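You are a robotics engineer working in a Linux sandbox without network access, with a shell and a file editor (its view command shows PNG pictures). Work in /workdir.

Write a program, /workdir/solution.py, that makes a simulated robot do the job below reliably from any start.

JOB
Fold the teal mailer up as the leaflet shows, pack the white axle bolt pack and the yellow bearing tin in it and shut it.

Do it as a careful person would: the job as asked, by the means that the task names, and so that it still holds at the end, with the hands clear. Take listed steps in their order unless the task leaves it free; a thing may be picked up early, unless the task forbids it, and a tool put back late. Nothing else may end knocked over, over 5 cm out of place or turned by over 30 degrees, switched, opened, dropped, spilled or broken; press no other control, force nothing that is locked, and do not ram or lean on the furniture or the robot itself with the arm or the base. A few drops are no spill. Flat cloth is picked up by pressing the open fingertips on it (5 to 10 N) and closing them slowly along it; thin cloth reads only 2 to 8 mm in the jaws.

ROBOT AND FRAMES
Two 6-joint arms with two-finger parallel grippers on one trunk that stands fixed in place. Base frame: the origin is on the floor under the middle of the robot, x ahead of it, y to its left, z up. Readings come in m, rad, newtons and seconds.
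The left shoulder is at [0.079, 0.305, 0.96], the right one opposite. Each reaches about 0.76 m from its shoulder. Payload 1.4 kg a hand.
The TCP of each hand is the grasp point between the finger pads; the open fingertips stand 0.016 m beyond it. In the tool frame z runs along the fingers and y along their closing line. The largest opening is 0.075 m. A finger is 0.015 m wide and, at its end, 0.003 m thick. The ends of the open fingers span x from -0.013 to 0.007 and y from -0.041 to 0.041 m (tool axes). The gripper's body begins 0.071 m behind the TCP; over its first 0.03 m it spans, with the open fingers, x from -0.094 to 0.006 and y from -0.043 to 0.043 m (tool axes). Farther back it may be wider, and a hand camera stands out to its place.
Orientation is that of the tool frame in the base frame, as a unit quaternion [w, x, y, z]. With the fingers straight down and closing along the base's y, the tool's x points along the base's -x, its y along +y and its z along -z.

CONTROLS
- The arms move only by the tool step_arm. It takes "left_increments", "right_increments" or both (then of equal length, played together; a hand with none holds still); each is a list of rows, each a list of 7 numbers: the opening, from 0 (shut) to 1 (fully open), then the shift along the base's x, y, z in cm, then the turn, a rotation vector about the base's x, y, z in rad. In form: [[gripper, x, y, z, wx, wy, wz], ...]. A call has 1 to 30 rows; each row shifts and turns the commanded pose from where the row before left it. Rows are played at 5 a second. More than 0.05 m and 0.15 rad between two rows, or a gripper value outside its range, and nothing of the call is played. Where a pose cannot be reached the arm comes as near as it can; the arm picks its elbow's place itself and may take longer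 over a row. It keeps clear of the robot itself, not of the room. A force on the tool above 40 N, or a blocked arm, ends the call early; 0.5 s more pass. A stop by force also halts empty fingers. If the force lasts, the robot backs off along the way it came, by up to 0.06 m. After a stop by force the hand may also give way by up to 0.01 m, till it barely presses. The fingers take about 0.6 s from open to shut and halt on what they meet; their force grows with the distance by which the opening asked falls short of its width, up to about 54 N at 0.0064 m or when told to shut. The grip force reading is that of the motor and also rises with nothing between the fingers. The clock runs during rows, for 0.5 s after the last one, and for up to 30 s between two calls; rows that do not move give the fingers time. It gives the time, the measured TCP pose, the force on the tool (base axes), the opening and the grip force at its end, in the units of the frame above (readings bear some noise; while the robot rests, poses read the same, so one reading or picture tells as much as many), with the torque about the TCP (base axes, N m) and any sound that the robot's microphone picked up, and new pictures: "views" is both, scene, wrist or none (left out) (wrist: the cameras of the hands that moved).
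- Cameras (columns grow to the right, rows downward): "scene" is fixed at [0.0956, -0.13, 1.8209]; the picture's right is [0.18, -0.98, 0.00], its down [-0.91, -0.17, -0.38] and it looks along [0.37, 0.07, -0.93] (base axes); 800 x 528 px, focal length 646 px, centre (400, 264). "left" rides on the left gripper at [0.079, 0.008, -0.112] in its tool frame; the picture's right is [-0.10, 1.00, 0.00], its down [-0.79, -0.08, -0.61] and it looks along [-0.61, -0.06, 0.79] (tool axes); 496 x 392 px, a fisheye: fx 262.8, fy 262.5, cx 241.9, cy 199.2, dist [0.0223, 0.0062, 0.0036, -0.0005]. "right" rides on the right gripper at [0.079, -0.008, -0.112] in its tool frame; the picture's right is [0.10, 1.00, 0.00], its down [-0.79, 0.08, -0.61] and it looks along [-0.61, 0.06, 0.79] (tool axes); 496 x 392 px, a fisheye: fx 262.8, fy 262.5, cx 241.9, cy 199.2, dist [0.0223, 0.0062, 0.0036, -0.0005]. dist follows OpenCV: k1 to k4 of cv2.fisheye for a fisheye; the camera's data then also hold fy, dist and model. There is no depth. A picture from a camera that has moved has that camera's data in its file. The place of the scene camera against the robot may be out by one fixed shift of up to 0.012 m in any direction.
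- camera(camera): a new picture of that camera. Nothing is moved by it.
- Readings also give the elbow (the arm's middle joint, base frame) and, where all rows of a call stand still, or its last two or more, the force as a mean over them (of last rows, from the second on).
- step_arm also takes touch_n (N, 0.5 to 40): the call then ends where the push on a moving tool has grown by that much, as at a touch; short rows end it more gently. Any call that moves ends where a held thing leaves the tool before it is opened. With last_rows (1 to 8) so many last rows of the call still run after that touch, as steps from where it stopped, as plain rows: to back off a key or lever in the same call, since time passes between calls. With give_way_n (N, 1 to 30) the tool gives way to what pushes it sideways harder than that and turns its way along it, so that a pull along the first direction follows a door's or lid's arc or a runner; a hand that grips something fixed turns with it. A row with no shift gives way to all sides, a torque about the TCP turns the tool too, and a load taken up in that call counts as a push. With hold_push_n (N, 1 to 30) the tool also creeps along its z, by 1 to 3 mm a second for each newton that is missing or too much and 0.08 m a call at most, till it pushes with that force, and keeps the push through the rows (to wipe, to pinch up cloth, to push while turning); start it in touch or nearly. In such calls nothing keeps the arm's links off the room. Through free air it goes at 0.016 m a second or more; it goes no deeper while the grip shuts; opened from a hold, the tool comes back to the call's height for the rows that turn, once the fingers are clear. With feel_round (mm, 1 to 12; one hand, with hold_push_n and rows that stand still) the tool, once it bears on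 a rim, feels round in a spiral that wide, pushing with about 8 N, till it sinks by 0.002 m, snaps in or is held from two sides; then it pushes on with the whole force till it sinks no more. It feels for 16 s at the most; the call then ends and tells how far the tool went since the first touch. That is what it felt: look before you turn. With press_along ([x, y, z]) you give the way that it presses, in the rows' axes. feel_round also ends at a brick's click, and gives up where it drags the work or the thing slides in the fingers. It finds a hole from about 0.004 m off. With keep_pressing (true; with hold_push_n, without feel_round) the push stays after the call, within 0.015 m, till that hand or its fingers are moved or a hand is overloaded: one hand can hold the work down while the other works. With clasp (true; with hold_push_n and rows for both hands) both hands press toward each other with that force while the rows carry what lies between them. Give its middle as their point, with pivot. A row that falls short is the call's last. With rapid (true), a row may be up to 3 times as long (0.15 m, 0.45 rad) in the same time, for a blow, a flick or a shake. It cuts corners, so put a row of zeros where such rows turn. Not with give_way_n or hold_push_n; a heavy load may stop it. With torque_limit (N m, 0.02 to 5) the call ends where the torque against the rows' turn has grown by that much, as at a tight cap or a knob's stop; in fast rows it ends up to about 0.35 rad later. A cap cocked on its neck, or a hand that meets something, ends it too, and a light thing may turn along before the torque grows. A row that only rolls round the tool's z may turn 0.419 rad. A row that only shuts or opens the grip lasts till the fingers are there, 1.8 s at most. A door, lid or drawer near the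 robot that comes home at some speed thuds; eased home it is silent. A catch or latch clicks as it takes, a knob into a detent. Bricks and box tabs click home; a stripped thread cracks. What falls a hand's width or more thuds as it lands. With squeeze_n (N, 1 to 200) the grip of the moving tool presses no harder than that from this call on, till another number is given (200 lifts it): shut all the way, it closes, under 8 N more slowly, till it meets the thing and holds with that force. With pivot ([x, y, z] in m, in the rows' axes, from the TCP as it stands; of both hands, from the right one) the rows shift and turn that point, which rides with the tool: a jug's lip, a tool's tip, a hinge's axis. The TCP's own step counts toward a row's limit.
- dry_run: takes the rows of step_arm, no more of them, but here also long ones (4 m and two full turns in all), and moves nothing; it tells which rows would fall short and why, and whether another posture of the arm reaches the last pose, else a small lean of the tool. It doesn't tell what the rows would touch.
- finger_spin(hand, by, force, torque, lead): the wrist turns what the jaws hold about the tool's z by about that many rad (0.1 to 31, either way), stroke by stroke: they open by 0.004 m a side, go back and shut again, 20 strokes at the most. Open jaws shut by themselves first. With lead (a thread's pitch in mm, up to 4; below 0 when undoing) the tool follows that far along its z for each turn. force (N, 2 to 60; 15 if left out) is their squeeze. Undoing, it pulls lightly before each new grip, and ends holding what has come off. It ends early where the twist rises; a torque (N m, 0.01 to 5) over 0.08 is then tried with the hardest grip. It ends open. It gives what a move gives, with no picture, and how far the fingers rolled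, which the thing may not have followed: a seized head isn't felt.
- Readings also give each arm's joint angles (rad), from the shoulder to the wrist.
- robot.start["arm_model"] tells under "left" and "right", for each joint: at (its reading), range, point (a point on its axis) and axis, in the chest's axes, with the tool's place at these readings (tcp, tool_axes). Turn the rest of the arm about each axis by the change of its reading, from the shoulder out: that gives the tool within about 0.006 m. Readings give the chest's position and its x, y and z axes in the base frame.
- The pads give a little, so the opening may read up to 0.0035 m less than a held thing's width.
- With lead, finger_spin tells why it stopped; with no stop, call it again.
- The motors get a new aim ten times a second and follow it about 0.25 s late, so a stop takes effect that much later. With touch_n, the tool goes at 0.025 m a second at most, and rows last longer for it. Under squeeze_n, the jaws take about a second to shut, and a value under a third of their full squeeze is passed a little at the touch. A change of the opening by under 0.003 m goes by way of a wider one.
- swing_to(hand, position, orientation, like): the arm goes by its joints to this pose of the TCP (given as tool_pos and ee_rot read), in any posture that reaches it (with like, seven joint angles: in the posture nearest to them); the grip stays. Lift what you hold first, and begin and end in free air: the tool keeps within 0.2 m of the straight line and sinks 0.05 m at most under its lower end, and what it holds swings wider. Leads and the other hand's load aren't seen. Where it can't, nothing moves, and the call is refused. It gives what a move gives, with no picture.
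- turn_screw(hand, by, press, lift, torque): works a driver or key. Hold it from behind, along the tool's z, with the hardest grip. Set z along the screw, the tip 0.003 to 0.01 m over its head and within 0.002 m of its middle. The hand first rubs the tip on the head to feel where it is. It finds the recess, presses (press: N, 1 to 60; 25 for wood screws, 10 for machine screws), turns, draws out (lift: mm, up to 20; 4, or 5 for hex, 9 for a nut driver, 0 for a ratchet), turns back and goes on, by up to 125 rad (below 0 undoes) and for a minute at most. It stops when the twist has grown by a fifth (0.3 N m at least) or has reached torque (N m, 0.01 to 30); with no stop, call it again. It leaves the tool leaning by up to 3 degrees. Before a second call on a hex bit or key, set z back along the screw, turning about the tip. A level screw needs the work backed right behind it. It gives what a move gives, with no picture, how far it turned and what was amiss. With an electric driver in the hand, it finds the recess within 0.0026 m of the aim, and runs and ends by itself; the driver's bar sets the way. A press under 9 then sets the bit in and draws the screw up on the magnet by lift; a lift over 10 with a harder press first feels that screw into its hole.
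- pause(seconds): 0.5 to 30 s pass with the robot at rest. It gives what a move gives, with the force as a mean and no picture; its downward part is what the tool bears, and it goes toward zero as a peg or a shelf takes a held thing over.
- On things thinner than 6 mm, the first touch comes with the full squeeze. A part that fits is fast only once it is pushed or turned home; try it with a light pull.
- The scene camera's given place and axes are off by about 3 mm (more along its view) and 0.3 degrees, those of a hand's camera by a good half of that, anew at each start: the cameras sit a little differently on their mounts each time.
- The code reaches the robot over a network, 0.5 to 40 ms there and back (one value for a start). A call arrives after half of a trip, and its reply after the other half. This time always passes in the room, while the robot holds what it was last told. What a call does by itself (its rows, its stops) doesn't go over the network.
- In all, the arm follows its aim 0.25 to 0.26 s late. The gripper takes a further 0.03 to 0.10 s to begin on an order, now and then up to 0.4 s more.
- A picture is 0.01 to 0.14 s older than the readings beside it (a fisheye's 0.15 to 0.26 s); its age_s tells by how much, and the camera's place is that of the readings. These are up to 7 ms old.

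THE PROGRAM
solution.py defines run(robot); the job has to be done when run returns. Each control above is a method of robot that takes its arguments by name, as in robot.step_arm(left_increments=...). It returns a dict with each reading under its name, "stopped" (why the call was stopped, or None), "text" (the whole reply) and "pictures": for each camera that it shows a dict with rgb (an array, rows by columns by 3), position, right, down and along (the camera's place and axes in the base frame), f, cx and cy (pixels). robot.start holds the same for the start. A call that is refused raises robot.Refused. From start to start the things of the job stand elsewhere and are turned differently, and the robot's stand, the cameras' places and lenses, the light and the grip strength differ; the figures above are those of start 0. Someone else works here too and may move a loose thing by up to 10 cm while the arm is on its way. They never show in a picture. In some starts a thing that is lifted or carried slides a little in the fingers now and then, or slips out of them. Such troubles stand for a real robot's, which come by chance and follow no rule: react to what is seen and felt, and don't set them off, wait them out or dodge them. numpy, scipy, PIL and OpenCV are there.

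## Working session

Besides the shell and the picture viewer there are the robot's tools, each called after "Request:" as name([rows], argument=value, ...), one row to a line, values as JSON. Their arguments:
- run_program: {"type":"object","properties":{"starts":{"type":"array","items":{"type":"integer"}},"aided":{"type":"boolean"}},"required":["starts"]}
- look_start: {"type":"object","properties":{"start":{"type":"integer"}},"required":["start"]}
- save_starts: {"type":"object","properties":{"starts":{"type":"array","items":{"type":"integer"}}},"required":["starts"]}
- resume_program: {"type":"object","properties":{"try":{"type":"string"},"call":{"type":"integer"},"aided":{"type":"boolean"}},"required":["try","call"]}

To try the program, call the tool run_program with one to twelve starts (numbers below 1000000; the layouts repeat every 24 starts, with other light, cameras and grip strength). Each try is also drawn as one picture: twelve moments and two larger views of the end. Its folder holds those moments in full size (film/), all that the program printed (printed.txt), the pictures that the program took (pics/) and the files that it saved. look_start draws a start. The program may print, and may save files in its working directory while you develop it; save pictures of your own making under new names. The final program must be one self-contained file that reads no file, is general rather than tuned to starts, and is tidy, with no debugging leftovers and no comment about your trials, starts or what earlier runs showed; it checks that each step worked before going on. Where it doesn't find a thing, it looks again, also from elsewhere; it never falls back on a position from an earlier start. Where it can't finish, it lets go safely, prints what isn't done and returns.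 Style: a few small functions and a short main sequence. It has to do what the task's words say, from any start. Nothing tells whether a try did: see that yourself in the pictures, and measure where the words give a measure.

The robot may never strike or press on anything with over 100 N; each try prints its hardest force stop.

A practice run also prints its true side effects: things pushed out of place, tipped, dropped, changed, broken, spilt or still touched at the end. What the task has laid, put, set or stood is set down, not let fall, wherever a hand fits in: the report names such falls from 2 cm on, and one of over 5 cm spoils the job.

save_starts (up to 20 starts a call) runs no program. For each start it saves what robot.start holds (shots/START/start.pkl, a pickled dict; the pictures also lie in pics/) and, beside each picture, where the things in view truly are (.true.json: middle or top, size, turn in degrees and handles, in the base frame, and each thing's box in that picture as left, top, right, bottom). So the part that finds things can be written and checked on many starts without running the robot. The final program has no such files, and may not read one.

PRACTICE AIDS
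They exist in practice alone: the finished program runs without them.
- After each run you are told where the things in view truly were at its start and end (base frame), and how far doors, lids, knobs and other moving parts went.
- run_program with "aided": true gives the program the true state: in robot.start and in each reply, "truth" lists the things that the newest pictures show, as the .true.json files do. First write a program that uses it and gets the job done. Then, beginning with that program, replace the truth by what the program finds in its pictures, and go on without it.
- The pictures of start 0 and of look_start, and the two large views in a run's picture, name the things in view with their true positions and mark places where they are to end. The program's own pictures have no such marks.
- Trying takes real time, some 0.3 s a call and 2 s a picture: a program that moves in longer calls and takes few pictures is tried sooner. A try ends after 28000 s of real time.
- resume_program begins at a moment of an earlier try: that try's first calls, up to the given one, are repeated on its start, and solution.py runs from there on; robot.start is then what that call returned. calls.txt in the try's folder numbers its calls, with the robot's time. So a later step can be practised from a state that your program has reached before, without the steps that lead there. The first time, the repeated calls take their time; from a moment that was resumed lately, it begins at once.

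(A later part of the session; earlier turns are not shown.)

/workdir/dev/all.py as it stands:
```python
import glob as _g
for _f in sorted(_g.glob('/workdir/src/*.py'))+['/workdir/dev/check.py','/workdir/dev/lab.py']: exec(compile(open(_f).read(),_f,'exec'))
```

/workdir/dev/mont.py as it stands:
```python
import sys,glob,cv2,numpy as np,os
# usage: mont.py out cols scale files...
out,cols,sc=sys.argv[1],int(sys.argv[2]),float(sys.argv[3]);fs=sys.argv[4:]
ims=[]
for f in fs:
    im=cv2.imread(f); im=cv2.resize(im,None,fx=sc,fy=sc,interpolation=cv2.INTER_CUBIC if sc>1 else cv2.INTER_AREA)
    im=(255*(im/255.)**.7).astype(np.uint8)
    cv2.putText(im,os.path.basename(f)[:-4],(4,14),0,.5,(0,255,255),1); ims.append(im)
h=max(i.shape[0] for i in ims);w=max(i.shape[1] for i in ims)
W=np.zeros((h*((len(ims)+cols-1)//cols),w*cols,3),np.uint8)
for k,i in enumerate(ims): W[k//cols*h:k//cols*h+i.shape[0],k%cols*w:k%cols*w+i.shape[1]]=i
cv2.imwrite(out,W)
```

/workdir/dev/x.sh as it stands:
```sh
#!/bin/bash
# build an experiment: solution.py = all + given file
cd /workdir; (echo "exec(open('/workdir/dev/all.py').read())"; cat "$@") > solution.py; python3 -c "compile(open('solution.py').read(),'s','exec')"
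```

```bash
cd /workdir; cat src/55_arrange.py src/60_fold.py
```

```text
# ---------------------------------------------------------------- finding and carrying

ASIDE = {"left": 370, "right": -540}


def rest(cell, places=ASIDE, x=250):
    """Takes the hands, open and fingers down, high above the table's front edge at these y."""
    cell.fly({hand: [at((x, y, 215), attitude(0, 0, 180), JAW)] for hand, y in places.items()}, TOP)


def search(cell, hands):
    """Maps of the table from one viewpoint after another."""
    yield Map(cell.view("scene"))
    for share, x in ((1, 250), (.4, 270), (.75, 330)):
        rest(cell, {hand: share * ASIDE[hand] for hand in hands}, x)
        for camera in ("scene", *hands):
            yield Map(cell.view(camera))


def survey(cell):
    """Finds the table's edge and the blank, and has both hands learn their errors by looking at it."""
    rest(cell)
    for table in search(cell, HANDS):
        cell.edge = cell.edge or table.front_edge()
        place = table.mailer({}, (450, -50), 330, np.arange(0, 360, 6))
        if place is not None:
            cell.moved(20, 3, place)
            return calibrate(cell, 150)
    raise Trouble("the teal mailer was not found")


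def calibrate(cell, height):
    for toward, lean, camera in ((-30, 5, -50), (0, 25, -80), (-70, 20, -10)):
        x, y = np.clip(cell.place[:2], (390, -70), (460, 70))
        stop = at((140, -20, height), attitude(toward, lean, camera), JAW)
        cell.go({hand: sided(hand, stop) for hand in HANDS}, frame=on_table(x, y, -90))
        for hand in HANDS:
            cell.track(hand)
    cell.look("scene")


def find(cell, item):
    for table in search(cell, [item.hand]):
        place = table.item(item)
        if place is not None:
            return place
    raise Trouble(f"the {item.name} was not found")


def grasping(x, y, camera, floor=0):
    """The waypoint at which the fingers are round an item, leaning to the camera's side to clear the open lid."""
    return at((x - 3 * cos(camera), y - 3 * sin(camera), floor + 8), attitude(camera, 28, camera), JAW)


def homeward(hand, point):
    """The azimuth and the distance from a point to the foot of the hand's arm."""
    x, y = np.array([60, -300 * SIDE[hand]]) - point[:2]
    return np.degrees(np.arctan2(y, x)), np.hypot(x, y)


def grasp_of(item, place):
    home, _ = homeward(item.hand, place)
    return grasping(*place[:2], home + (wrap(place[2] - home, 180) if item is PACK else 0))


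def holds(cell, hand):
    return cell.arms.width(hand) > 15


def pick(cell, item):
    """Goes over the item, looks at it from there and grips it; gives the grasp."""
    hand, place = item.hand, find(cell, item)
    for _ in range(6):
        grasp = grasp_of(item, place)
        cell.go({hand: [grasp.raised(130), grasp.raised(80)]}, frame=TOP)
        seen = Map(cell.view(hand)).item(item)
        if seen is not None and np.linalg.norm(seen[:2] - place[:2]) < 25:
            grasp = grasp_of(item, seen)
            cell.go({hand: [grasp.raised(40), grasp]}, step=20, frame=TOP)
            cell.say(f"at {item.name[0]} {seen}", [hand])  # dev
            cell.grip(hand, 0, squeeze_n=200)
            grasp = grasp._replace(opening=0)
            cell.go({hand: [grasp.raised(14)]}, step=10, frame=TOP)
            if holds(cell, hand):
                cell.load = hand, grasp
                return grasp
            cell.go({hand: [grasp._replace(opening=JAW).raised(h) for h in (14, 14, 130)]}, frame=TOP)
            seen = None
        place = find(cell, item) if seen is None else seen
    raise Trouble(f"the {item.name} could not be gripped")


def set_down(cell, hand, grasp, frame):
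    """Lowers what the hand holds till it stands, lets go and rises."""
    cell.go({hand: [grasp._replace(opening=0).raised(h) for h in (8, -2, -2)]}, step=8, frame=frame)
    cell.say("down", [hand])  # dev
    free = grasp._replace(opening=min(JAW, cell.arms.width(hand) + 16))
    cell.go({hand: [free.raised(h) for h in (0, 0, 0, 0, 25, 50, 115)]}, frame=frame)
    cell.load = None


def parking(cell, item):
    """Where an item is out of the way of the blank and of the arms while they fold it."""
    return np.array((cell.bench, -505) if item is PACK else (cell.bench + 180, 390))


def park(cell, item):
    hand, spot = item.hand, parking(cell, item)
    for _ in range(4):
        if np.linalg.norm(find(cell, item)[:2] - spot) < 30:
            return
        grasp = pick(cell, item)
        x, y, _ = grasp.tip
        way = [grasping(spot[0], y, 180) if item is PACK else grasping(x, spot[1], 180), grasping(*spot, 180)]
        cell.go({hand: [stop._replace(opening=0).raised(14) for stop in way]}, step=25, frame=TOP)
        set_down(cell, hand, way[-1], TOP)
        rest(cell, {hand: ASIDE[hand] * .6})
    raise Trouble(f"the {item.name} could not be set aside")


def stow(cell, item):
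    """Sets the item on the mailer's floor, on its hand's side."""
    hand = item.hand
    inside = grasping(36 * SIDE[hand], 5, -90, CARD)._replace(opening=0)
    beside = inside.moved(shift(SIDE[hand] * 160, -10, -CARD))
    for _ in range(4):
        pick(cell, item)
        cell.track("scene")
        cell.go({hand: [beside.raised(14)]}, step=25)
        cell.load = hand, beside.moved(inverse(TOP) @ cell.box)
        cell.track("scene")
        place = None
        if holds(cell, hand):
            cell.go({hand: [beside.raised(82), inside.raised(79), inside.raised(8)]}, step=25)
            set_down(cell, hand, inside, cell.box)
            place = Map(cell.view(hand)).item(item)
            cell.say(f"packed {place}", [hand])  # dev
        cell.go({hand: [beside.raised(130)._replace(opening=JAW)]})
        place = find(cell, item) if place is None else place
        if (abs(apply(inverse(cell.box), (*place[:2], TABLE))[:2]) < (80, 50)).all():
            return
    raise Trouble(f"the {item.name} is not in the mailer")


# ---------------------------------------------------------------- laying the blank straight

MIDDLE = np.array([0, 86, 0])
PADS = [(u, v, CARD) for u, v in [(0, 264)] + mirrored([(193, 0), (123, -86), (123, 86), (108, 192), (55, -90)])]


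def stroke(cell, goal, angle):
    """The blank's poses while it turns by up to angle toward the goal, and the best two places to press it at."""
    left = wrap(goal[2] - cell.place[2])
    start = apply(cell.box, MIDDLE)
    end = apply(on_table(*goal), MIDDLE) if abs(left) < angle else np.array([max(408, cell.edge + 145), 0, TABLE])
    swing = np.clip(left, -angle, angle)
    poses = [shift(start + t * (end - start)) @ turn(W, cell.place[2] + t * swing) @ shift(-MIDDLE)
             for t in np.linspace(0, 1, 5)]
    x, y = np.moveaxis([apply(T, PADS)[:, :2] for T in poses], 2, 0)
    room = np.minimum(x - max(cell.edge + 20, 260), 660 - x).min(0)
    apart = (y[:, :, None] - y[:, None]).min(0) - 170
    margin = np.minimum(np.minimum(room[:, None], room), apart / 2) + apart / 20
    pair = np.unravel_index(margin.argmax(), margin.shape)
    return margin.max(), poses, dict(zip(HANDS, pair))


def reaching(hand, point):
    """Fingers down, the hand leaning toward its arm's foot the more the farther the point is."""
    home, distance = homeward(hand, point)
    return attitude(home, np.interp(distance, (330, 640), (0, 36)), 180)


def drag(cell, poses, pads):
    """Presses a fingertip of each hand on the blank and slides it through the poses."""
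    ways, world = {}, np.eye(4)
    for hand, pad in pads.items():
        path = np.array([apply(T, PADS[pad]) for T in poses])
        pull = 4.5 * (path[-1] - path[0]) / max(np.linalg.norm(path[-1] - path[0]), 6)
        ways[hand] = [at(p, reaching(hand, p), force=pull * (i > 0) + (0, 0, -10)) for i, p in enumerate(path)]
    cell.go({hand: [way[0].raised(90), way[0].raised(12)] for hand, way in ways.items()}, frame=world)
    cell.go({hand: [way[0].raised(0), way[0]] for hand, way in ways.items()}, step=8, frame=world)
    cell.say("pressed")  # dev
    cell.go({hand: way[1:] + way[-1:] for hand, way in ways.items()}, step=14, frame=world)
    cell.insist({hand: way[-1] for hand, way in ways.items()}, (1, 1, 0), 5, world)
    cell.say("dragged")  # dev
    cell.fly({hand: [way[-1]._replace(force=(0, 0, -4)), way[-1].raised(10), way[-1].raised(90)]
              for hand, way in ways.items()}, world)
    cell.moved(10, 4, (*poses[-1][:2, 3], yaw_of(poses[-1])))


def start_place(cell):
    """Where the hands can get at the blank's front wall."""
    return np.array([max(426, cell.edge + 108), -15, -92])


def misplacement(cell):
    """How far the blank is from there, as a share of what is allowed."""
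    return max(abs(wrap(cell.place - start_place(cell), np.array([9999, 9999, 360]))) / (18, 32, 7))


def lay_straight(cell):
    """Slides and turns the blank until its front wall faces the robot."""
    for attempt in range(10):
        cell.track("scene")
        if misplacement(cell) < (.7 if attempt < 6 else 1):
            return calibrate(cell, 90)
        plans = [stroke(cell, start_place(cell), angle) for angle in (62, 45, 30)]
        drag(cell, *next((plan for plan in plans if plan[0] > 10), plans[-1])[1:])
    raise Trouble("the blank could not be laid straight")


# ---------------------------------------------------------------- front and back wall

def prying(angle, width, opening, newtons=0, lever=0):
    """The waypoint at which the hand, astride the front wall, has rocked by angle on its inner fingertip."""
    toe = np.array([40, -52, CARD])
    T = turn(U, -angle, toe) @ tip_at(toe, attitude(-90, 2.3, 0), -width / 2)
    return Stop(T, opening, (0, 0, -newtons), (0, lever, TIP))


def pry_front(cell):
    """Pinches the front wall between its edge and the floor and rocks it up, which leaves a gap under it."""
    cell.go({"right": [prying(0, 73, JAW).raised(h) for h in (40, 10)]})
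    pressed = cell.go({"right": [prying(0, 73, JAW), prying(0, 73, JAW, 18, -8)]}, step=8)
    cell.say("pressed", ["right"], ["front"], -1)  # dev
    pinch = [prying(0, 70, 0, 18, lever) for lever in np.linspace(-8, -28, 12)]
    rocked = pressed and cell.go({"right": pinch}, squeeze_n=13)
    cell.say("shut", ["right"], ["front"], -1)  # dev
    rocked = rocked and cell.go({"right": [prying(26, 69, 0, 20, -36)] * 6}, step=5)
    cell.say("rocked", ["right"], ["front"], -1, "right")  # dev
    free = prying(26 * rocked, JAW, JAW, 18 * rocked, -36)
    cell.go({"right": [free, free, free.eased(), prying(5, JAW, JAW).raised(40)]}, squeeze_n=200)
    cell.moved(3, 1)
    return rocked


def push_front(cell, low):
    """Slips a finger under the front wall and folds it: to upright while it lies low, else well past that."""
    hold, scoop = holding((-52, 5), attitude(180, 35, -110), 0, 16), attitude(-80, 38, 0)
    entry = [at((22, v, w), scoop, 40, 1) for v, w in ((-132, 40), (-132, 9), (-111, 8))]
    arc = [scooping("front", {"front": a}, (22, -120.5), scoop, 40, 1, 11, 5) for a in (22, 36, 50)]
    arc += [pushing("front", {"front": a}, (22, -108), attitude(toward, lean, 0), 40, 1, newtons)
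            for a, toward, lean, newtons in ((65, -80, 38, 6), (82, -65, 36, 6), (100, -50, 32, 6), (120, -35, 29, 6),
                                             (136, -25, 28, 7), (146, -25, 28, 12))]
    arc = entry[1:] + arc[:6] if low else [entry[1].raised(6)] + arc
    retreat = [stop.eased() for stop in arc[-2:3:-1]]
    cell.go({"left": [hold.raised(80), hold.raised(70)], "right": [entry[0].raised(40), entry[0]]})
    press_down(cell, "left", hold)
    cell.go({"right": arc}, step=8)
    cell.arms.wait(2 if low else 15)
    cell.say("held", HANDS, ["front"], 1, "right")  # dev
    cell.go({"right": retreat + [retreat[-1].raised(70)]}, step=10)
    lift_off(cell, "left", hold)
    cell.folds["front"] = 42 if low else 85
    cell.moved(8, 3)


def fold_front(cell):
    """Folds the front wall so far that it springs back to upright."""
    enough = 80
    for _ in range(10):
        cell.fly({"left": sided("left", BESIDE), "right": [prying(5, JAW, JAW).raised(70)]})
        angle = cell.angle("right", "front")
        if angle > enough:
            return stand_by(cell)
        if angle < 28 and misplacement(cell) > 1:
            rest(cell)
            lay_straight(cell)
        elif angle >= 28 or pry_front(cell):
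            cell.track("right", {"front": 5})
            push_front(cell, angle < 37)
        enough = 73 if angle > 60 else enough
    raise Trouble("the front wall does not stand")


def outward(grip, angle):
    """A grip on the front wall that has leant it outward by angle."""
    return grip.moved(turn(U, angle, np.array([0, -61.5, CARD / 2])))


def take_front(cell, hand, lean=30, angle=86):
    """Grips the front wall beside the notch and holds it at that angle; gives the grip."""
    grip, = sided(hand, outward(at((45, -61.5, 30), attitude(0, lean, 0)), 90 - angle))
    hover = grip._replace(opening=36).raised(60)
    for _ in range(3):
        cell.fly({hand: [hover]})
        cell.track(hand, {"front": 3})
        cell.go({hand: [hover, hover.raised(-60)]})
        cell.grip(hand, 0)
        if 1 < cell.arms.width(hand) < 6:
            cell.folds["front"] = angle
            return grip
        let_go(cell, hand, grip)
    raise Trouble("the front wall could not be gripped")


def let_go(cell, hand, grip, height=70):
    grasp = grip._replace(opening=36)
    cell.go({hand: [grip, grasp, grasp, grasp.raised(height)]})


def slide_to(cell, hand, grip, y, yaw, newtons=0):
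    """Slides the gripped mailer along the bench to y and yaw, and presses it down there."""
    place = (cell.bench, y, yaw)
    cell.go({hand: [grip.raised(2)]}, step=20, frame=on_table(*place))
    cell.go({hand: [grip, grip.plus(0, 0, -newtons)]}, step=8, frame=on_table(*place))
    cell.moved(4, 2, place)
    cell.look(hand, {"front": 3})


ROD = attitude(0, 70, -90)


def behind_lid(angle, newtons, radius=130, A=ROD, u=82, rub=0):
    """The waypoint at which the right hand's shut fingers, coming from the side, bear on the back of the lid."""
    stop = at((u, 61.5 + radius * cos(angle), radius * sin(angle)), A)
    return stop.plus(*apply(turn(U, angle), (0, -rub, newtons)))


def reach_under_lid(cell):
    """Lays the mailer askew and, while the lid lies flat, tilts it by its front wall to get a finger under that."""
    grip = take_front(cell, "left")
    slide_to(cell, "left", grip, 25, -107)
    if cell.folds.get("back", 0) < 25:
        cell.go({"left": [grip.moved(turn(V, -12, np.array([-221.5, 0, 0])))],
                 "right": [at((180, 190, w), ROD) for w in (70, 23)]}, step=15)
        cell.go({"right": [at((78, 190, 23), ROD)]}, step=15)
        cell.say("under", HANDS, ["front", "back"], 0)  # dev
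        cell.go({"left": [grip.raised(4)]}, step=8)
    else:
        cell.go({"right": [behind_lid(11, 0).moved(shift(100, 0, h)) for h in (50, 0)] + [behind_lid(11, 0)]})
    let_go(cell, "left", grip.raised(4))
    cell.say("free", HANDS, ["front", "back", "lid", "right wing"], 0, "right")  # dev


def raise_back(cell):
    """Lifts the back wall by the lid as far as the hand on the floor allows."""
    hold = holding((-28, 9), attitude(268, 26, 180), 0, 15)
    cell.go({"left": [hold.raised(80), hold.raised(25)]})
    cell.go({"left": [hold.raised(-2), hold], "right": [behind_lid(11, 1)]}, step=6)
    cell.go({"right": [behind_lid(a, 2.3) for a in (28, 46, 64, 82, 95, 104)]}, step=10)
    cell.arms.wait(8)
    cell.say("raised", HANDS, ["back", "lid", "right wing"], 0, "scene")  # dev
    cell.go({"right": [behind_lid(a, 0) for a in (85, 60, 35)]}, step=12)
    lift_off(cell, "left", hold)
    cell.folds["back"] = 54
    cell.moved(6, 3)


def push_back(cell):
    """Folds the back wall well past upright, from where it springs back; rubbing down the lid keeps the mailer put."""
    hold = holding((-188, -5), attitude(190, 38, 190), 75, 16)
    arc = [behind_lid(a, n, r, attitude(0, lean, -90), 76, rub) for a, n, rub, r, lean in (
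        (35, 0, 0, 125, 70), (55, 0, 0, 122, 70), (74, 1, .8, 116, 68), (90, 2, 1.8, 108, 65), (104, 2.7, 2.4, 98, 62),
        (118, 3.2, 2.6, 87, 58), (132, 4, 2, 78, 55), (146, 8, 0, 76, 52))]
    cell.go({"left": [hold.raised(90)]})
    press_down(cell, "left", hold)
    cell.go({"right": arc}, step=10)
    cell.arms.wait(15)
    cell.say("held", HANDS, ["back", "lid", "right wing", "left wing", "right back ear", "front"], 0, "scene")  # dev
    away = behind_lid(72, 0, 95)
    cell.go({"right": [stop.eased() for stop in arc[:2:-1]] + [away, away.moved(shift(110, 0, 20))]}, step=15)
    lift_off(cell, "left", hold)
    cell.folds.update({"back": 88, "left back ear": -16, "right back ear": -16})


def fold_back(cell):
    for _ in range(4):
        reach_under_lid(cell)
        if cell.folds.get("back", 0) < 45:
            raise_back(cell)
            cell.track("left", {"front": 3, "back": 6, "lid": 4}, ["back"])
        if cell.folds["back"] > 30:
            push_back(cell)
        else:
            cell.go({"right": [behind_lid(30, 0).moved(shift(100, 0, 20))]})
        stand_by(cell)
        cell.moved(6, 3)
        cell.track("scene", {"lid": 2}, ["back"])
        cell.track("right", {"front": 3, "back": 4, "right front ear": 6, "right back ear": 6})
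        if cell.folds["back"] > 80:
            return
    raise Trouble("the back wall does not stand")


# ---------------------------------------------------------------- ears and side walls

def nudge_back(cell, hand):
    """Drags the back wall upright again by its ear's upper edge; the crease's friction keeps it there."""
    A = attitude(-55, 54, -140)
    path = [at((87, v, w), A, force=force) for v, w, force in (
        (20, 80, (0, 0, 0)), (50, 68, (0, 0, 0)), (50, 54, (0, 0, -3)), (30, 47, (0, -1.5, -3.5)), (22, 68, (0, 0, 0)))]
    cell.go({hand: sided(hand, path[0].moved(shift(70, 0, 0)), *path[:2])})
    cell.go({hand: sided(hand, *path[2:])}, step=8)
    cell.go({hand: sided(hand, path[-1].moved(shift(110, -20, 10)))})
    cell.folds["back"] = 88


def ear_push(wall, wall_angle, angle, newtons):
    """The waypoint at which the shut fingers have swept the wall's ear round by angle."""
    if wall == "front":
        place, A = (137, -84), attitude(5, 45, 5)
    else:
        toward, lean = (np.interp(angle, (90, 130), ends) for ends in ((-25, -38), (56, 65)))
        place, A = (139, 84), attitude(toward, lean, -120)
    ear = f"right {wall} ear"
    return pushing(ear, {wall: wall_angle, ear: angle}, place, A, 0, 0, newtons)


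def fold_ear(cell, hand, wall):
    """Sweeps an ear round till it nearly lies against its wall, from where it springs back to square."""
    ear, wall_angle = f"{hand} {wall} ear", cell.folds[wall]
    start = cell.folds.get(ear, 0) - 22
    entry = ear_push(wall, wall_angle, start, 0)
    sweep = [ear_push(wall, wall_angle - (wall == "back") * max(0, a - 100) / 4, a, min(2, (a - start) / 30))
             for a in np.arange(152, start, -20)[::-1]]
    cell.go({hand: sided(hand, entry.moved(shift(45, 0, 40)), entry.moved(shift(35, 0, 0)), entry)})
    cell.go({hand: sided(hand, *sweep)}, step=10)
    cell.arms.wait(10)
    cell.say("held", [hand], [wall, ear], 0, hand)  # dev
    back = [ear_push(wall, wall_angle, a, 0) for a in (140, 110, 75)]
    cell.go({hand: sided(hand, *back, back[-1].moved(shift(70, 0, 50)))}, step=20)
    cell.folds[ear] = 95
    if wall == "back" and other(hand) + " outer" not in cell.folds:
        cell.folds.update({"back": 73, hand + " wing": 10})


def side_attitude(lean):
    return turn(U, 24) @ attitude(0, lean, -90)


def side_push(outer, over, lean, opening, newtons):
    """The waypoint at which the inner finger pushes on the inner wall, which is bent over by that much."""
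    folds = {"right outer": outer, "right top": over / 2, "right inner": over / 2}
    return pushing("right inner", folds, (203, -22), side_attitude(lean), opening, 1, newtons)


def rolling(over):
    """The waypoint at which one finger has turned the inner wall by over, the other one backing the outer wall."""
    top = min(90, .7 * over)
    T = panel_poses({"right outer": 90, "right top": top, "right inner": over - top})["right inner"]
    inner, outer = apply(T, (204, -22, -CARD / 2)), np.array([100.5, -22, 22])
    gap = inner - outer
    lean = np.degrees(np.arctan2(gap[2], -gap[0])) * np.clip((185 - over) / 40, 0, 1) - np.clip(over - 150, 0, 10)
    force = (2.5 * T[:3, 0] + 4 * T[:3, 2]) * np.clip((175 - over) / 80, 0, 1)
    return at(inner, side_attitude(lean), np.linalg.norm(gap), 1, force)


def seat_tabs(cell, hand, grip):
    """Pinches the double wall and rocks the hand inward, which draws the inner wall down until its tabs click."""
    clicks = cell.arms.clicks
    for rocks in (((-8, 0), (-16, 5), (4, 0), (-20, 9)), ((6, 0), (-22, 11)), ((6, 0), (-24, 13))):
        for lean, push in rocks:
            cell.go({hand: sided(hand, *[at((94, -22, 22), side_attitude(lean), 0, 0, (0, 0, -push))] * 4)}, step=8)
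            cell.say(f"seat {lean}", [hand], [hand + n for n in (" outer", " top", " inner")], SIDE[hand], hand if push else None)  # dev
        if cell.arms.clicks > clicks:
            break
        grip = outward(grip, 3)
        cell.go({other(hand): [grip.plus(0, 0, -12)]}, step=5)
    grasp = at((94, -22, 22), side_attitude(0))
    cell.go({hand: sided(hand, grasp, *[grasp._replace(opening=34).raised(h) for h in (0, 0, 90)])})


def roll_side(cell, hand, grip):
    """Tilts the mailer to get a finger under the side, lifts that, and rolls its inner wall over the ears."""
    holder = other(hand)
    pivot = -SIDE[hand] * (98 if cell.folds.get(holder + " outer") else 221.5)
    tilt = np.degrees(42 / (221.5 + abs(pivot)))
    cell.go({holder: [grip.moved(turn(V, -SIDE[hand] * tilt, np.array([pivot, 0, 0])))],
             hand: sided(hand, at((255, -22, 60), side_attitude(52)), at((255, -22, 16), side_attitude(52)))}, step=20)
    cell.go({hand: sided(hand, at((188, -22, 16), side_attitude(52)))}, step=15)
    cell.go({holder: [grip, grip.plus(0, 0, -12)]}, step=8)
    names = [hand + n for n in (" outer", " top", " inner", " front ear", " back ear")] + ["back", "front"]  # dev
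    cell.say("down", HANDS, names, 0, hand)  # dev
    stages = ((22, 15, 52, 0, 1), (48, 18, 52, 0, 1.5), (72, 18, 52, 0, 1.8), (90, 25, 52, 30, 2.5),
              (91, 58, 48, 62, 3.5))
    cell.go({hand: sided(hand, *[side_push(*stage) for stage in stages])}, step=10)
    cell.say("up", [hand], names, SIDE[hand], hand)  # dev
    cell.go({hand: sided(hand, *map(rolling, (85, 105, 125, 145, 160, 160)))}, step=6)
    cell.say("rolled", [hand], names, SIDE[hand], hand)  # dev


def build_side(cell, hand):
    holder = other(hand)
    grip = take_front(cell, holder, 36)
    slide_to(cell, holder, grip, 0, -90, 12)
    cell.track(hand, {"front": 2, "back": 4, hand + " front ear": 6, hand + " back ear": 6})
    for wall in ("front", "back"):
        until(lambda: cell.angle(hand, f"{hand} {wall} ear", {wall: 5}) > 75, lambda: fold_ear(cell, hand, wall),
              f"the {hand} {wall} ear does not stay folded")
    nudge_back(cell, hand)
    cell.say("ears", HANDS, None, 0, hand)  # dev
    clicks = cell.arms.clicks
    grip = outward(grip, max(0, cell.folds["front"] - 88))
    roll_side(cell, hand, grip)
    seat_tabs(cell, hand, grip)
    let_go(cell, holder, grip)
    stand_by(cell)
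    cell.say("side", [], None, 0, "scene")  # dev
    if cell.arms.clicks == clicks:
        raise Trouble(f"the {hand} wall's tabs did not click home")
    cell.folds.update({hand + " outer": 90, hand + " top": 82, hand + " inner": 98})
    cell.moved(5, 2)
    cell.track(hand, {"front": 3, "back": 3})
```

```bash
cd /workdir; sed -n '/^def scan_crease/,$p' src/30_vision.py; cat src/35_plan.py; cat runs/058_start27/pics/430_scene.json; grep -n "^def " dev/check.py
```

```text
def scan_crease(view, box, folds, name, expected, sharp):
    """The crease's angle that explains the picture best; the expected one where it shows no difference."""
    def score(angle):
        trial = {**folds, name: angle}
        return cover(view, box, trial) / 30 + (sharp and support(view, box, trial, name)) - abs(angle - expected) / 30

    angles = expected + np.arange(-120, 121, 3 if sharp else 6)
    return max(angles[(angles > -25) & (angles < (93 if name in ("front", "back") else 120))], key=score)


# ---------------------------------------------------------------- maps of the table

class Item(NamedTuple):
    name: str
    hand: str
    colour: str
    outline: list
    height: float

    @property
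    def solid(self):
        return np.array([(x, y, z) for x, y in self.outline for z in (0, self.height)])


PACK = Item("white axle bolt pack", "right", "red", mirrored([(45, -22), (45, 22)]), 22)
TIN = Item("yellow bearing tin", "left", "yellow", [(27.5 * cos(a), 27.5 * sin(a)) for a in range(0, 360, 20)], 21)
GRID = 2.0
MAP_X, MAP_Y = np.arange(100, 900, GRID), np.arange(-760, 640, GRID)


def panel_solids(folds):
    return [apply(T, [(u, v, 0) for u, v in PANELS[name][3]]) for name, T in panel_poses(folds).items()]


class Map:
    """A picture redrawn onto the table top, with its colours told apart from that of the wood."""

    def __init__(self, view):
        self.eye = view.camera[:3, 3]
        x, y = np.meshgrid(MAP_X, MAP_Y, indexing="ij")
        pixels = view.pixels(np.dstack([x, y, 0 * x + TABLE]))
        self.seen = view.sample(view.hidden, pixels, 1) == 0
        r, g, b = np.moveaxis(np.log(view.sample(view.rgb, pixels) + 6), 2, 0)
        warm = self.seen & (r > g) & (g > b + .18)
        red, yellow = (c - np.median(c[warm] if warm.any() else c) for c in (r - g, g - b))
        self.teal = view.sample(view.teal, pixels) > .08
        self.wood = (red < .2) & (yellow > -.13) & (yellow < .25) & ~self.teal
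        self.marks = {"red": red > .33, "yellow": (yellow > .35) & (red < .25)}

    def front_edge(self):
        """The x at which the table top begins."""
        bare = (self.seen & ~self.teal)[:, abs(MAP_Y) < 420]
        share = (self.wood[:, abs(MAP_Y) < 420] & bare).sum(1) / (bare.sum(1) + 1)
        return MAP_X[np.cumsum((share - .5) * bare.any(1))[MAP_X < 450].argmin()]

    def silhouette(self, solids, place, half):
        shape = np.zeros((2 * half + 1, 2 * half + 1), np.uint8)
        for solid in solids:
            rays = apply(on_table(*place), solid) - self.eye
            shadow = self.eye[:2] + rays[:, :2] * (TABLE - self.eye[2]) / np.minimum(rays[:, 2:], -1)
            corners = ((shadow - place[:2])[:, ::-1] / GRID + half).clip(-999, 999)
            cv2.fillConvexPoly(shape, cv2.convexHull(np.int32(8 * corners)), 1, shift=3)
        return shape

    def match(self, mask, solids, around, radius, yaws):
        """How well (up to 1) and at which x, y and yaw the solids' silhouette covers the mask best."""
        score = np.float32(np.where(mask, 1, -1) * self.seen)
        near = np.hypot(MAP_X[:, None] - around[0], MAP_Y - around[1]) < radius
        half = int(max(np.linalg.norm(solid, axis=1).max() for solid in solids) / GRID) + 20
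        best = (-1, np.array([*around, 0]))
        for yaw in yaws:
            shape = self.silhouette(solids, np.array([*around, yaw]), half)
            template = 2 * np.float32(shape) - cv2.dilate(shape, np.ones((9, 9)))
            fit = near * cv2.filter2D(score, -1, template, borderType=cv2.BORDER_CONSTANT) / abs(template).sum()
            i, j = np.unravel_index(fit.argmax(), fit.shape)
            if fit[i, j] > best[0]:
                best = (fit[i, j], np.array([MAP_X[i], MAP_Y[j], yaw]))
        return best

    def mailer(self, folds, around, radius, yaws):
        solids = panel_solids(folds)
        _, place = self.match(self.teal, solids, around, radius, yaws)
        quality, place = self.match(self.teal, solids, place[:2], 40, place[2] + np.arange(-4, 5))
        return place if quality > .4 else None

    def item(self, item):
        """The item's x, y and yaw, or None."""
        marks = cv2.morphologyEx(np.uint8(self.marks[item.colour] & self.seen), cv2.MORPH_CLOSE, np.ones((9, 9)))
        _, _, stats, centres = cv2.connectedComponentsWithStats(marks)
        seeds = [(MAP_X[int(i)], MAP_Y[int(j)]) for (j, i), area in zip(centres[1:], stats[1:, 4])
                 if area * GRID ** 2 > (150 if item is PACK else 1200) and 230 < MAP_X[int(i)] < 780]
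        mask, yaws = ~self.wood & ~self.teal, np.arange(0, 180, 6) if item is PACK else [0]
        fits = [self.match(mask, [item.solid], seed, 45, yaws) for seed in seeds]
        fits = [self.match(mask, [item.solid], p[:2], 12, p[2] + np.arange(-4, 5, 2)) for _, p in fits]
        quality, place = max(fits, key=lambda fit: fit[0], default=(0, None))
        self.quality = quality  # dev
        return place if quality > .6 else None
{"position": [0.2509, 0.2665, 1.7687], "right": [-0.8683, -0.4961, 0.0], "down": [-0.4788, 0.838, -0.2619], "along": [0.1299, -0.2274, -0.9651], "f": 491.6, "cx": 400.0, "cy": 264.0, "age_s": 0.064}3:def joint_room(hand, T):
10:def _box(x0,x1,y0,y1,z0,z1): return np.array([(x,y,z) for x in(x0,x1) for y in(y0,y1) for z in(z0,z1)],float)
11:def _fill(V,n=4):
14:def hand_parts(op):
26:def hand_points(op):
32:def arm_spheres(h,T):
36:def poly_dist(q,O):
41:def clear(B,folds,hands,lim=12,skip=()):
67:def draw(B,folds,hands,size=330,k=.55,views=((-90,90),(-90,0),(0,0))):
88:def overlay(view,box,folds,text=''):
94:def read_tool(r,h):
96:def grid(ims,cols,out='/tmp/m.png',sc=1):
101:def mingap(B,folds,h,T,op,skip=('floor',),tips=False):
```

```bash
cd /workdir; F=""; for s in 24 25 26 28 29 30 31 32; do f=$(ls runs/058_start$s/pics/*_right.png | tail -n 2 | head -n 1); F="$F $f"; done; P=runs/058_start27/pics; python3 dev/mont.py /tmp/m.jpg 5 0.7 $F $P/424_right.png $P/446_right.png
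```

```text
(no output)
```

View /tmp/m.jpg

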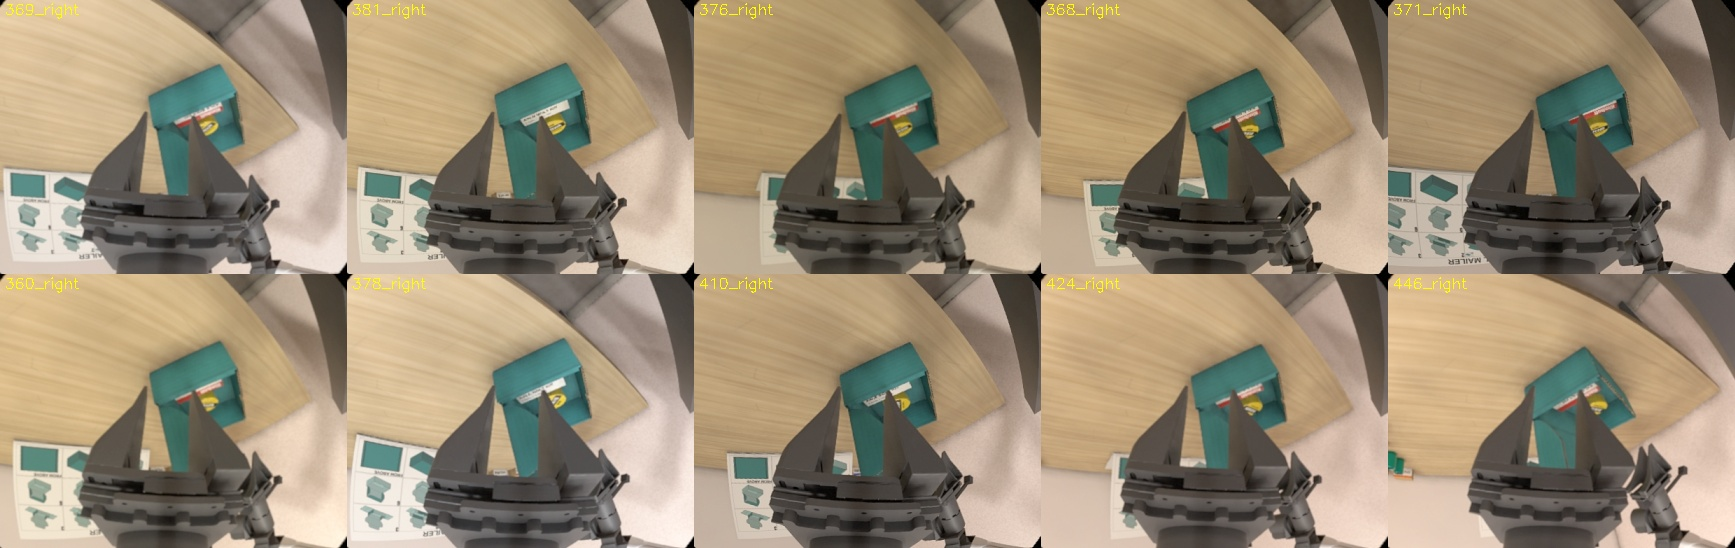

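```bash
cd /workdir; dev/x.sh dev/full.py; cat solution.py
```

```text
exec(open('/workdir/dev/all.py').read())
def run(robot):
    steps=[s[1:] for s in STEPS]
    lab(robot,steps[-1:] if robot.start['time']>0 else steps)
```

Request:
run_program(starts=[27,36,37,38,39,40,41,42,43,45], aided=true)

```text
start 27: the program ran to its end; ended at 783 s after 405 calls; force stops 0; side effects: none; picture: runs/059_start27/film.png
truly, at the start (base frame, m): teal mailer middle [0.503, 0.061, 0.741], turned 168.0 degrees; white axle bolt pack middle [0.374, -0.32, 0.751], turned -26.0 degrees; teal mailer inside top [0.502, 0.057, 0.743], turned 168.0 degrees; yellow bearing tin middle [0.438, 0.344, 0.75], turned -52.0 degrees; teal mailer right inner wall middle [0.314, 0.101, 0.741], turned to 0.0 degrees (shut 90.0, open 0.0); teal mailer right wall top middle [0.345, 0.094, 0.741], turned to 0.0 degrees (shut 90.0, open 0.0); teal mailer right outer wall middle [0.377, 0.087, 0.741], turned to 0.0 degrees (shut 90.0, open 0.0); teal mailer right front ear middle [0.401, 0.174, 0.741], turned to -0.0 degrees (shut 90.0, open 0.0); teal mailer right back ear middle [0.365, -0.002, 0.741], turned to 0.0 degrees (shut 90.0, open 0.0); teal mailer right lid wing middle [0.359, -0.095, 0.741], turned to 0.0 degrees (shut 90.0, open 0.0); teal mailer front wall middle [0.521, 0.15, 0.741], turned to 0.0 degrees (shut 90.0, open 0.0); teal mailer back wall middle [0.484, -0.028, 0.741], turned to -0.0 degrees (shut 90.0, open 0.0); teal mailer lid middle [0.466, -0.116, 0.741], turned to -0.0 degrees (shut 90.0, open 0.0); teal mailer tuck flap middle [0.448, -0.2, 0.741], turned to -0.0 degrees (shut 90.0, open 0.0); teal mailer left front ear middle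 [0.641, 0.124, 0.741], turned to -0.0 degrees (shut 90.0, open 0.0); teal mailer left outer wall middle [0.628, 0.035, 0.741], turned to 0.0 degrees (shut 90.0, open 0.0)
truly, at the end (base frame, m): teal mailer middle [0.382, 0.041, 0.741], turned -117.0 degrees; white axle bolt pack middle [0.372, 0.009, 0.754], turned -27.0 degrees; yellow bearing tin middle [0.405, 0.064, 0.753], turned -93.0 degrees; teal mailer right wall top middle [0.339, -0.044, 0.801], turned to 83.5 degrees (shut 90.0, open 0.0); teal mailer left wall top middle [0.425, 0.126, 0.801], turned to 88.7 degrees (shut 90.0, open 0.0); teal mailer right front ear middle [0.306, -0.027, 0.772], turned to 89.5 degrees (shut 90.0, open 0.0); teal mailer right outer wall middle [0.337, -0.047, 0.771], turned to 89.6 degrees (shut 90.0, open 0.0); teal mailer left front ear middle [0.392, 0.142, 0.772], turned to 89.6 degrees (shut 90.0, open 0.0); teal mailer right inner wall middle [0.341, -0.041, 0.772], turned to 95.8 degrees (shut 90.0, open 0.0); teal mailer right lid wing middle [0.343, -0.036, 0.776], turned to 92.8 degrees (shut 90.0, open 0.0); teal mailer left outer wall middle [0.427, 0.129, 0.771], turned to 89.5 degrees (shut 90.0, open 0.0); teal mailer left lid wing middle [0.421, 0.118, 0.776], turned to 90.6 degrees (shut 90.0, open 0.0); teal mailer left inner wall middle [0.423, 0.122, 0.772], turned to 90.6 degrees (shut 90.0, open 0.0); teal mailer lid middle [0.382, 0.041, 0.798], turned to 90.9 degrees (shut 90.0, open 0.0); teal mailer tuck flap middle [0.329, 0.067, 0.77], turned to 88.5 degrees (shut 90.0, open 0.0); teal mailer front wall middle [0.325, 0.07, 0.771], turned to 84.3 degrees (shut 90.0, open 0.0)
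truly, parts that move: teal mailer right inner wall turns from 90 (shut) to 0 (open) degrees: 0 at the start, 0 to 111 on the way, 95.8 at the end; teal mailer right wall top turns from 90 (shut) to 0 (open) degrees: 0 at the start, 0 to 97.8 on the way, 83.5 at the end; teal mailer right outer wall turns from 90 (shut) to 0 (open) degrees: 0 at the start, 0 to 90.5 on the way, 89.6 at the end; teal mailer right front ear turns from 90 (shut) to 0 (open) degrees: -0 at the start, -23.5 to 167.2 on the way, 89.5 at the end; teal mailer right back ear turns from 90 (shut) to 0 (open) degrees: 0 at the start, -31.3 to 151.1 on the way, 89.6 at the end; teal mailer right lid wing turns from 90 (shut) to 0 (open) degrees: 0 at the start, 0 to 155.9 on the way, 92.8 at the end; teal mailer front wall turns from 90 (shut) to 0 (open) degrees: 0 at the start, 0 to 144.7 on the way, 84.3 at the end; teal mailer back wall turns from 90 (shut) to 0 (open) degrees: -0 at the start, -0 to 148.9 on the way, 91.3 at the end
done 405

start 36: the program ran to its end; ended at 760 s after 396 calls; force stops 0; side effects: none; picture: runs/059_start36/film.png
truly, at the start (base frame, m): teal mailer middle [0.444, -0.102, 0.741], turned -40.0 degrees; white axle bolt pack middle [0.454, -0.33, 0.751], turned -134.0 degrees; teal mailer inside top [0.447, -0.099, 0.743], turned -40.0 degrees; yellow bearing tin middle [0.594, 0.246, 0.75], turned 165.0 degrees; teal mailer left inner wall middle [0.297, 0.022, 0.741], turned to 0.0 degrees (shut 90.0, open 0.0); teal mailer left wall top middle [0.322, 0.001, 0.741], turned to 0.0 degrees (shut 90.0, open 0.0); teal mailer left back ear middle [0.409, 0.045, 0.741], turned to 0.0 degrees (shut 90.0, open 0.0); teal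 mailer left outer wall middle [0.347, -0.02, 0.741], turned to 0.0 degrees (shut 90.0, open 0.0); teal mailer left lid wing middle [0.479, 0.107, 0.741], turned to 0.0 degrees (shut 90.0, open 0.0); teal mailer left front ear middle [0.293, -0.092, 0.741], turned to -0.0 degrees (shut 90.0, open 0.0); teal mailer back wall middle [0.503, -0.033, 0.741], turned to -0.0 degrees (shut 90.0, open 0.0); teal mailer lid middle [0.561, 0.035, 0.741], turned to -0.0 degrees (shut 90.0, open 0.0); teal mailer front wall middle [0.386, -0.172, 0.741], turned to 0.0 degrees (shut 90.0, open 0.0); teal mailer tuck flap middle [0.616, 0.101, 0.741], turned to -0.0 degrees (shut 90.0, open 0.0); paste pot middle [0.626, -0.485, 0.761], turned -100.0 degrees; teal mailer right back ear middle [0.596, -0.113, 0.741], turned to 0.0 degrees (shut 90.0, open 0.0)
truly, at the end (base frame, m): teal mailer middle [0.389, 0.04, 0.741], turned -117.0 degrees; white axle bolt pack middle [0.377, 0.003, 0.754], turned 154.0 degrees; yellow bearing tin middle [0.407, 0.072, 0.753], turned 133.0 degrees; teal mailer right wall top middle [0.346, -0.045, 0.801], turned to 83.5 degrees (shut 90.0, open 0.0); teal mailer left wall top middle [0.432, 0.125, 0.801], turned to 83.3 degrees (shut 90.0, open 0.0); teal mailer right front ear middle [0.313, -0.028, 0.772], turned to 89.8 degrees (shut 90.0, open 0.0); teal mailer right outer wall middle [0.344, -0.048, 0.771], turned to 89.6 degrees (shut 90.0, open 0.0); teal mailer left front ear middle [0.399, 0.142, 0.772], turned to 89.8 degrees (shut 90.0, open 0.0); teal mailer right inner wall middle [0.348, -0.041, 0.772], turned to 95.8 degrees (shut 90.0, open 0.0); teal mailer right lid wing middle [0.35, -0.037, 0.776], turned to 91.0 degrees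 (shut 90.0, open 0.0); teal mailer left outer wall middle [0.434, 0.128, 0.771], turned to 89.6 degrees (shut 90.0, open 0.0); teal mailer left lid wing middle [0.428, 0.118, 0.776], turned to 89.9 degrees (shut 90.0, open 0.0); teal mailer left inner wall middle [0.431, 0.121, 0.772], turned to 95.9 degrees (shut 90.0, open 0.0); teal mailer lid middle [0.389, 0.04, 0.798], turned to 90.9 degrees (shut 90.0, open 0.0); teal mailer tuck flap middle [0.336, 0.067, 0.77], turned to 88.5 degrees (shut 90.0, open 0.0); teal mailer front wall middle [0.332, 0.069, 0.771], turned to 84.0 degrees (shut 90.0, open 0.0)
truly, parts that move: teal mailer left inner wall turns from 90 (shut) to 0 (open) degrees: 0 at the start, 0 to 111 on the way, 95.9 at the end; teal mailer left wall top turns from 90 (shut) to 0 (open) degrees: 0 at the start, -0.4 to 85.7 on the way, 83.3 at the end; teal mailer left back ear turns from 90 (shut) to 0 (open) degrees: 0 at the start, -28 to 159 on the way, 89.5 at the end; teal mailer left outer wall turns from 90 (shut) to 0 (open) degrees: 0 at the start, 0 to 90.5 on the way, 89.6 at the end; teal mailer left lid wing turns from 90 (shut) to 0 (open) degrees: 0 at the start, 0 to 151.3 on the way, 89.9 at the end; teal mailer left front ear turns from 90 (shut) to 0 (open) degrees: -0 at the start, -19.3 to 160.4 on the way, 89.8 at the end; teal mailer back wall turns from 90 (shut) to 0 (open) degrees: -0 at the start, -0 to 148.1 on the way, 91.3 at the end; teal mailer lid turns from 90 (shut) to 0 (open) degrees: -0 at the start, -0.7 to 90.9 on the way, 90.9 at the end
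done 396

start 37: the program ran to its end; ended at 708 s after 371 calls; force stops 0; side effects: none; picture: runs/059_start37/film.png
truly, at the start (base frame, m): teal mailer middle [0.459, 0.045, 0.741], turned -95.0 degrees; white axle bolt pack middle [0.505, -0.324, 0.751], turned 34.0 degrees; teal mailer inside top [0.463, 0.045, 0.743], turned -95.0 degrees; yellow bearing tin middle [0.44, 0.318, 0.75], turned -172.0 degrees; teal mailer right front ear middle [0.36, -0.07, 0.741], turned to -0.0 degrees (shut 90.0, open 0.0); teal mailer right wall top middle [0.446, -0.115, 0.741], turned to 0.0 degrees (shut 90.0, open 0.0); teal mailer right inner wall middle [0.444, -0.148, 0.741], turned to 0.0 degrees (shut 90.0, open 0.0); teal mailer right outer wall middle [0.449, -0.083, 0.741], turned to 0.0 degrees (shut 90.0, open 0.0); teal mailer front wall middle [0.369, 0.052, 0.741], turned to 0.0 degrees (shut 90.0, open 0.0); teal mailer right back ear middle [0.539, -0.084, 0.741], turned to 0.0 degrees (shut 90.0, open 0.0); teal mailer back wall middle [0.55, 0.038, 0.741], turned to -0.0 degrees (shut 90.0, open 0.0); teal mailer left front ear middle [0.379, 0.174, 0.741], turned to -0.0 degrees (shut 90.0, open 0.0); teal mailer right lid wing middle [0.632, -0.078, 0.741], turned to 0.0 degrees (shut 90.0, open 0.0); teal mailer left outer wall middle [0.469, 0.172, 0.741], turned to 0.0 degrees (shut 90.0, open 0.0); teal mailer left wall top middle [0.472, 0.205, 0.741], turned to 0.0 degrees (shut 90.0, open 0.0); teal mailer left inner wall middle [0.474, 0.237, 0.741], turned to 0.0 degrees (shut 90.0, open 0.0)
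truly, at the end (base frame, m): teal mailer middle [0.417, 0.038, 0.741], turned -117.0 degrees; white axle bolt pack middle [0.407, 0.003, 0.754], turned -26.0 degrees; yellow bearing tin middle [0.435, 0.074, 0.753], turned 151.0 degrees; teal mailer right wall top middle [0.374, -0.046, 0.801], turned to 81.1 degrees (shut 90.0, open 0.0); teal mailer left wall top middle [0.46, 0.123, 0.801], turned to 74.9 degrees (shut 90.0, open 0.0); teal mailer right front ear middle [0.34, -0.029, 0.773], turned to 89.9 degrees (shut 90.0, open 0.0); teal mailer left front ear middle [0.427, 0.14, 0.773], turned to 89.5 degrees (shut 90.0, open 0.0); teal mailer right outer wall middle [0.372, -0.049, 0.771], turned to 89.6 degrees (shut 90.0, open 0.0); teal mailer left outer wall middle [0.461, 0.126, 0.771], turned to 89.7 degrees (shut 90.0, open 0.0); teal mailer right lid wing middle [0.377, -0.039, 0.776], turned to 89.2 degrees (shut 90.0, open 0.0); teal mailer right inner wall middle [0.375, -0.043, 0.773], turned to 98.2 degrees (shut 90.0, open 0.0); teal mailer left inner wall middle [0.458, 0.12, 0.773], turned to 104.2 degrees (shut 90.0, open 0.0); teal mailer left lid wing middle [0.456, 0.116, 0.776], turned to 90.1 degrees (shut 90.0, open 0.0); teal mailer lid middle [0.417, 0.038, 0.798], turned to 90.9 degrees (shut 90.0, open 0.0); teal mailer tuck flap middle [0.364, 0.065, 0.77], turned to 88.5 degrees (shut 90.0, open 0.0); teal mailer front wall middle [0.359, 0.068, 0.771], turned to 83.7 degrees (shut 90.0, open 0.0)
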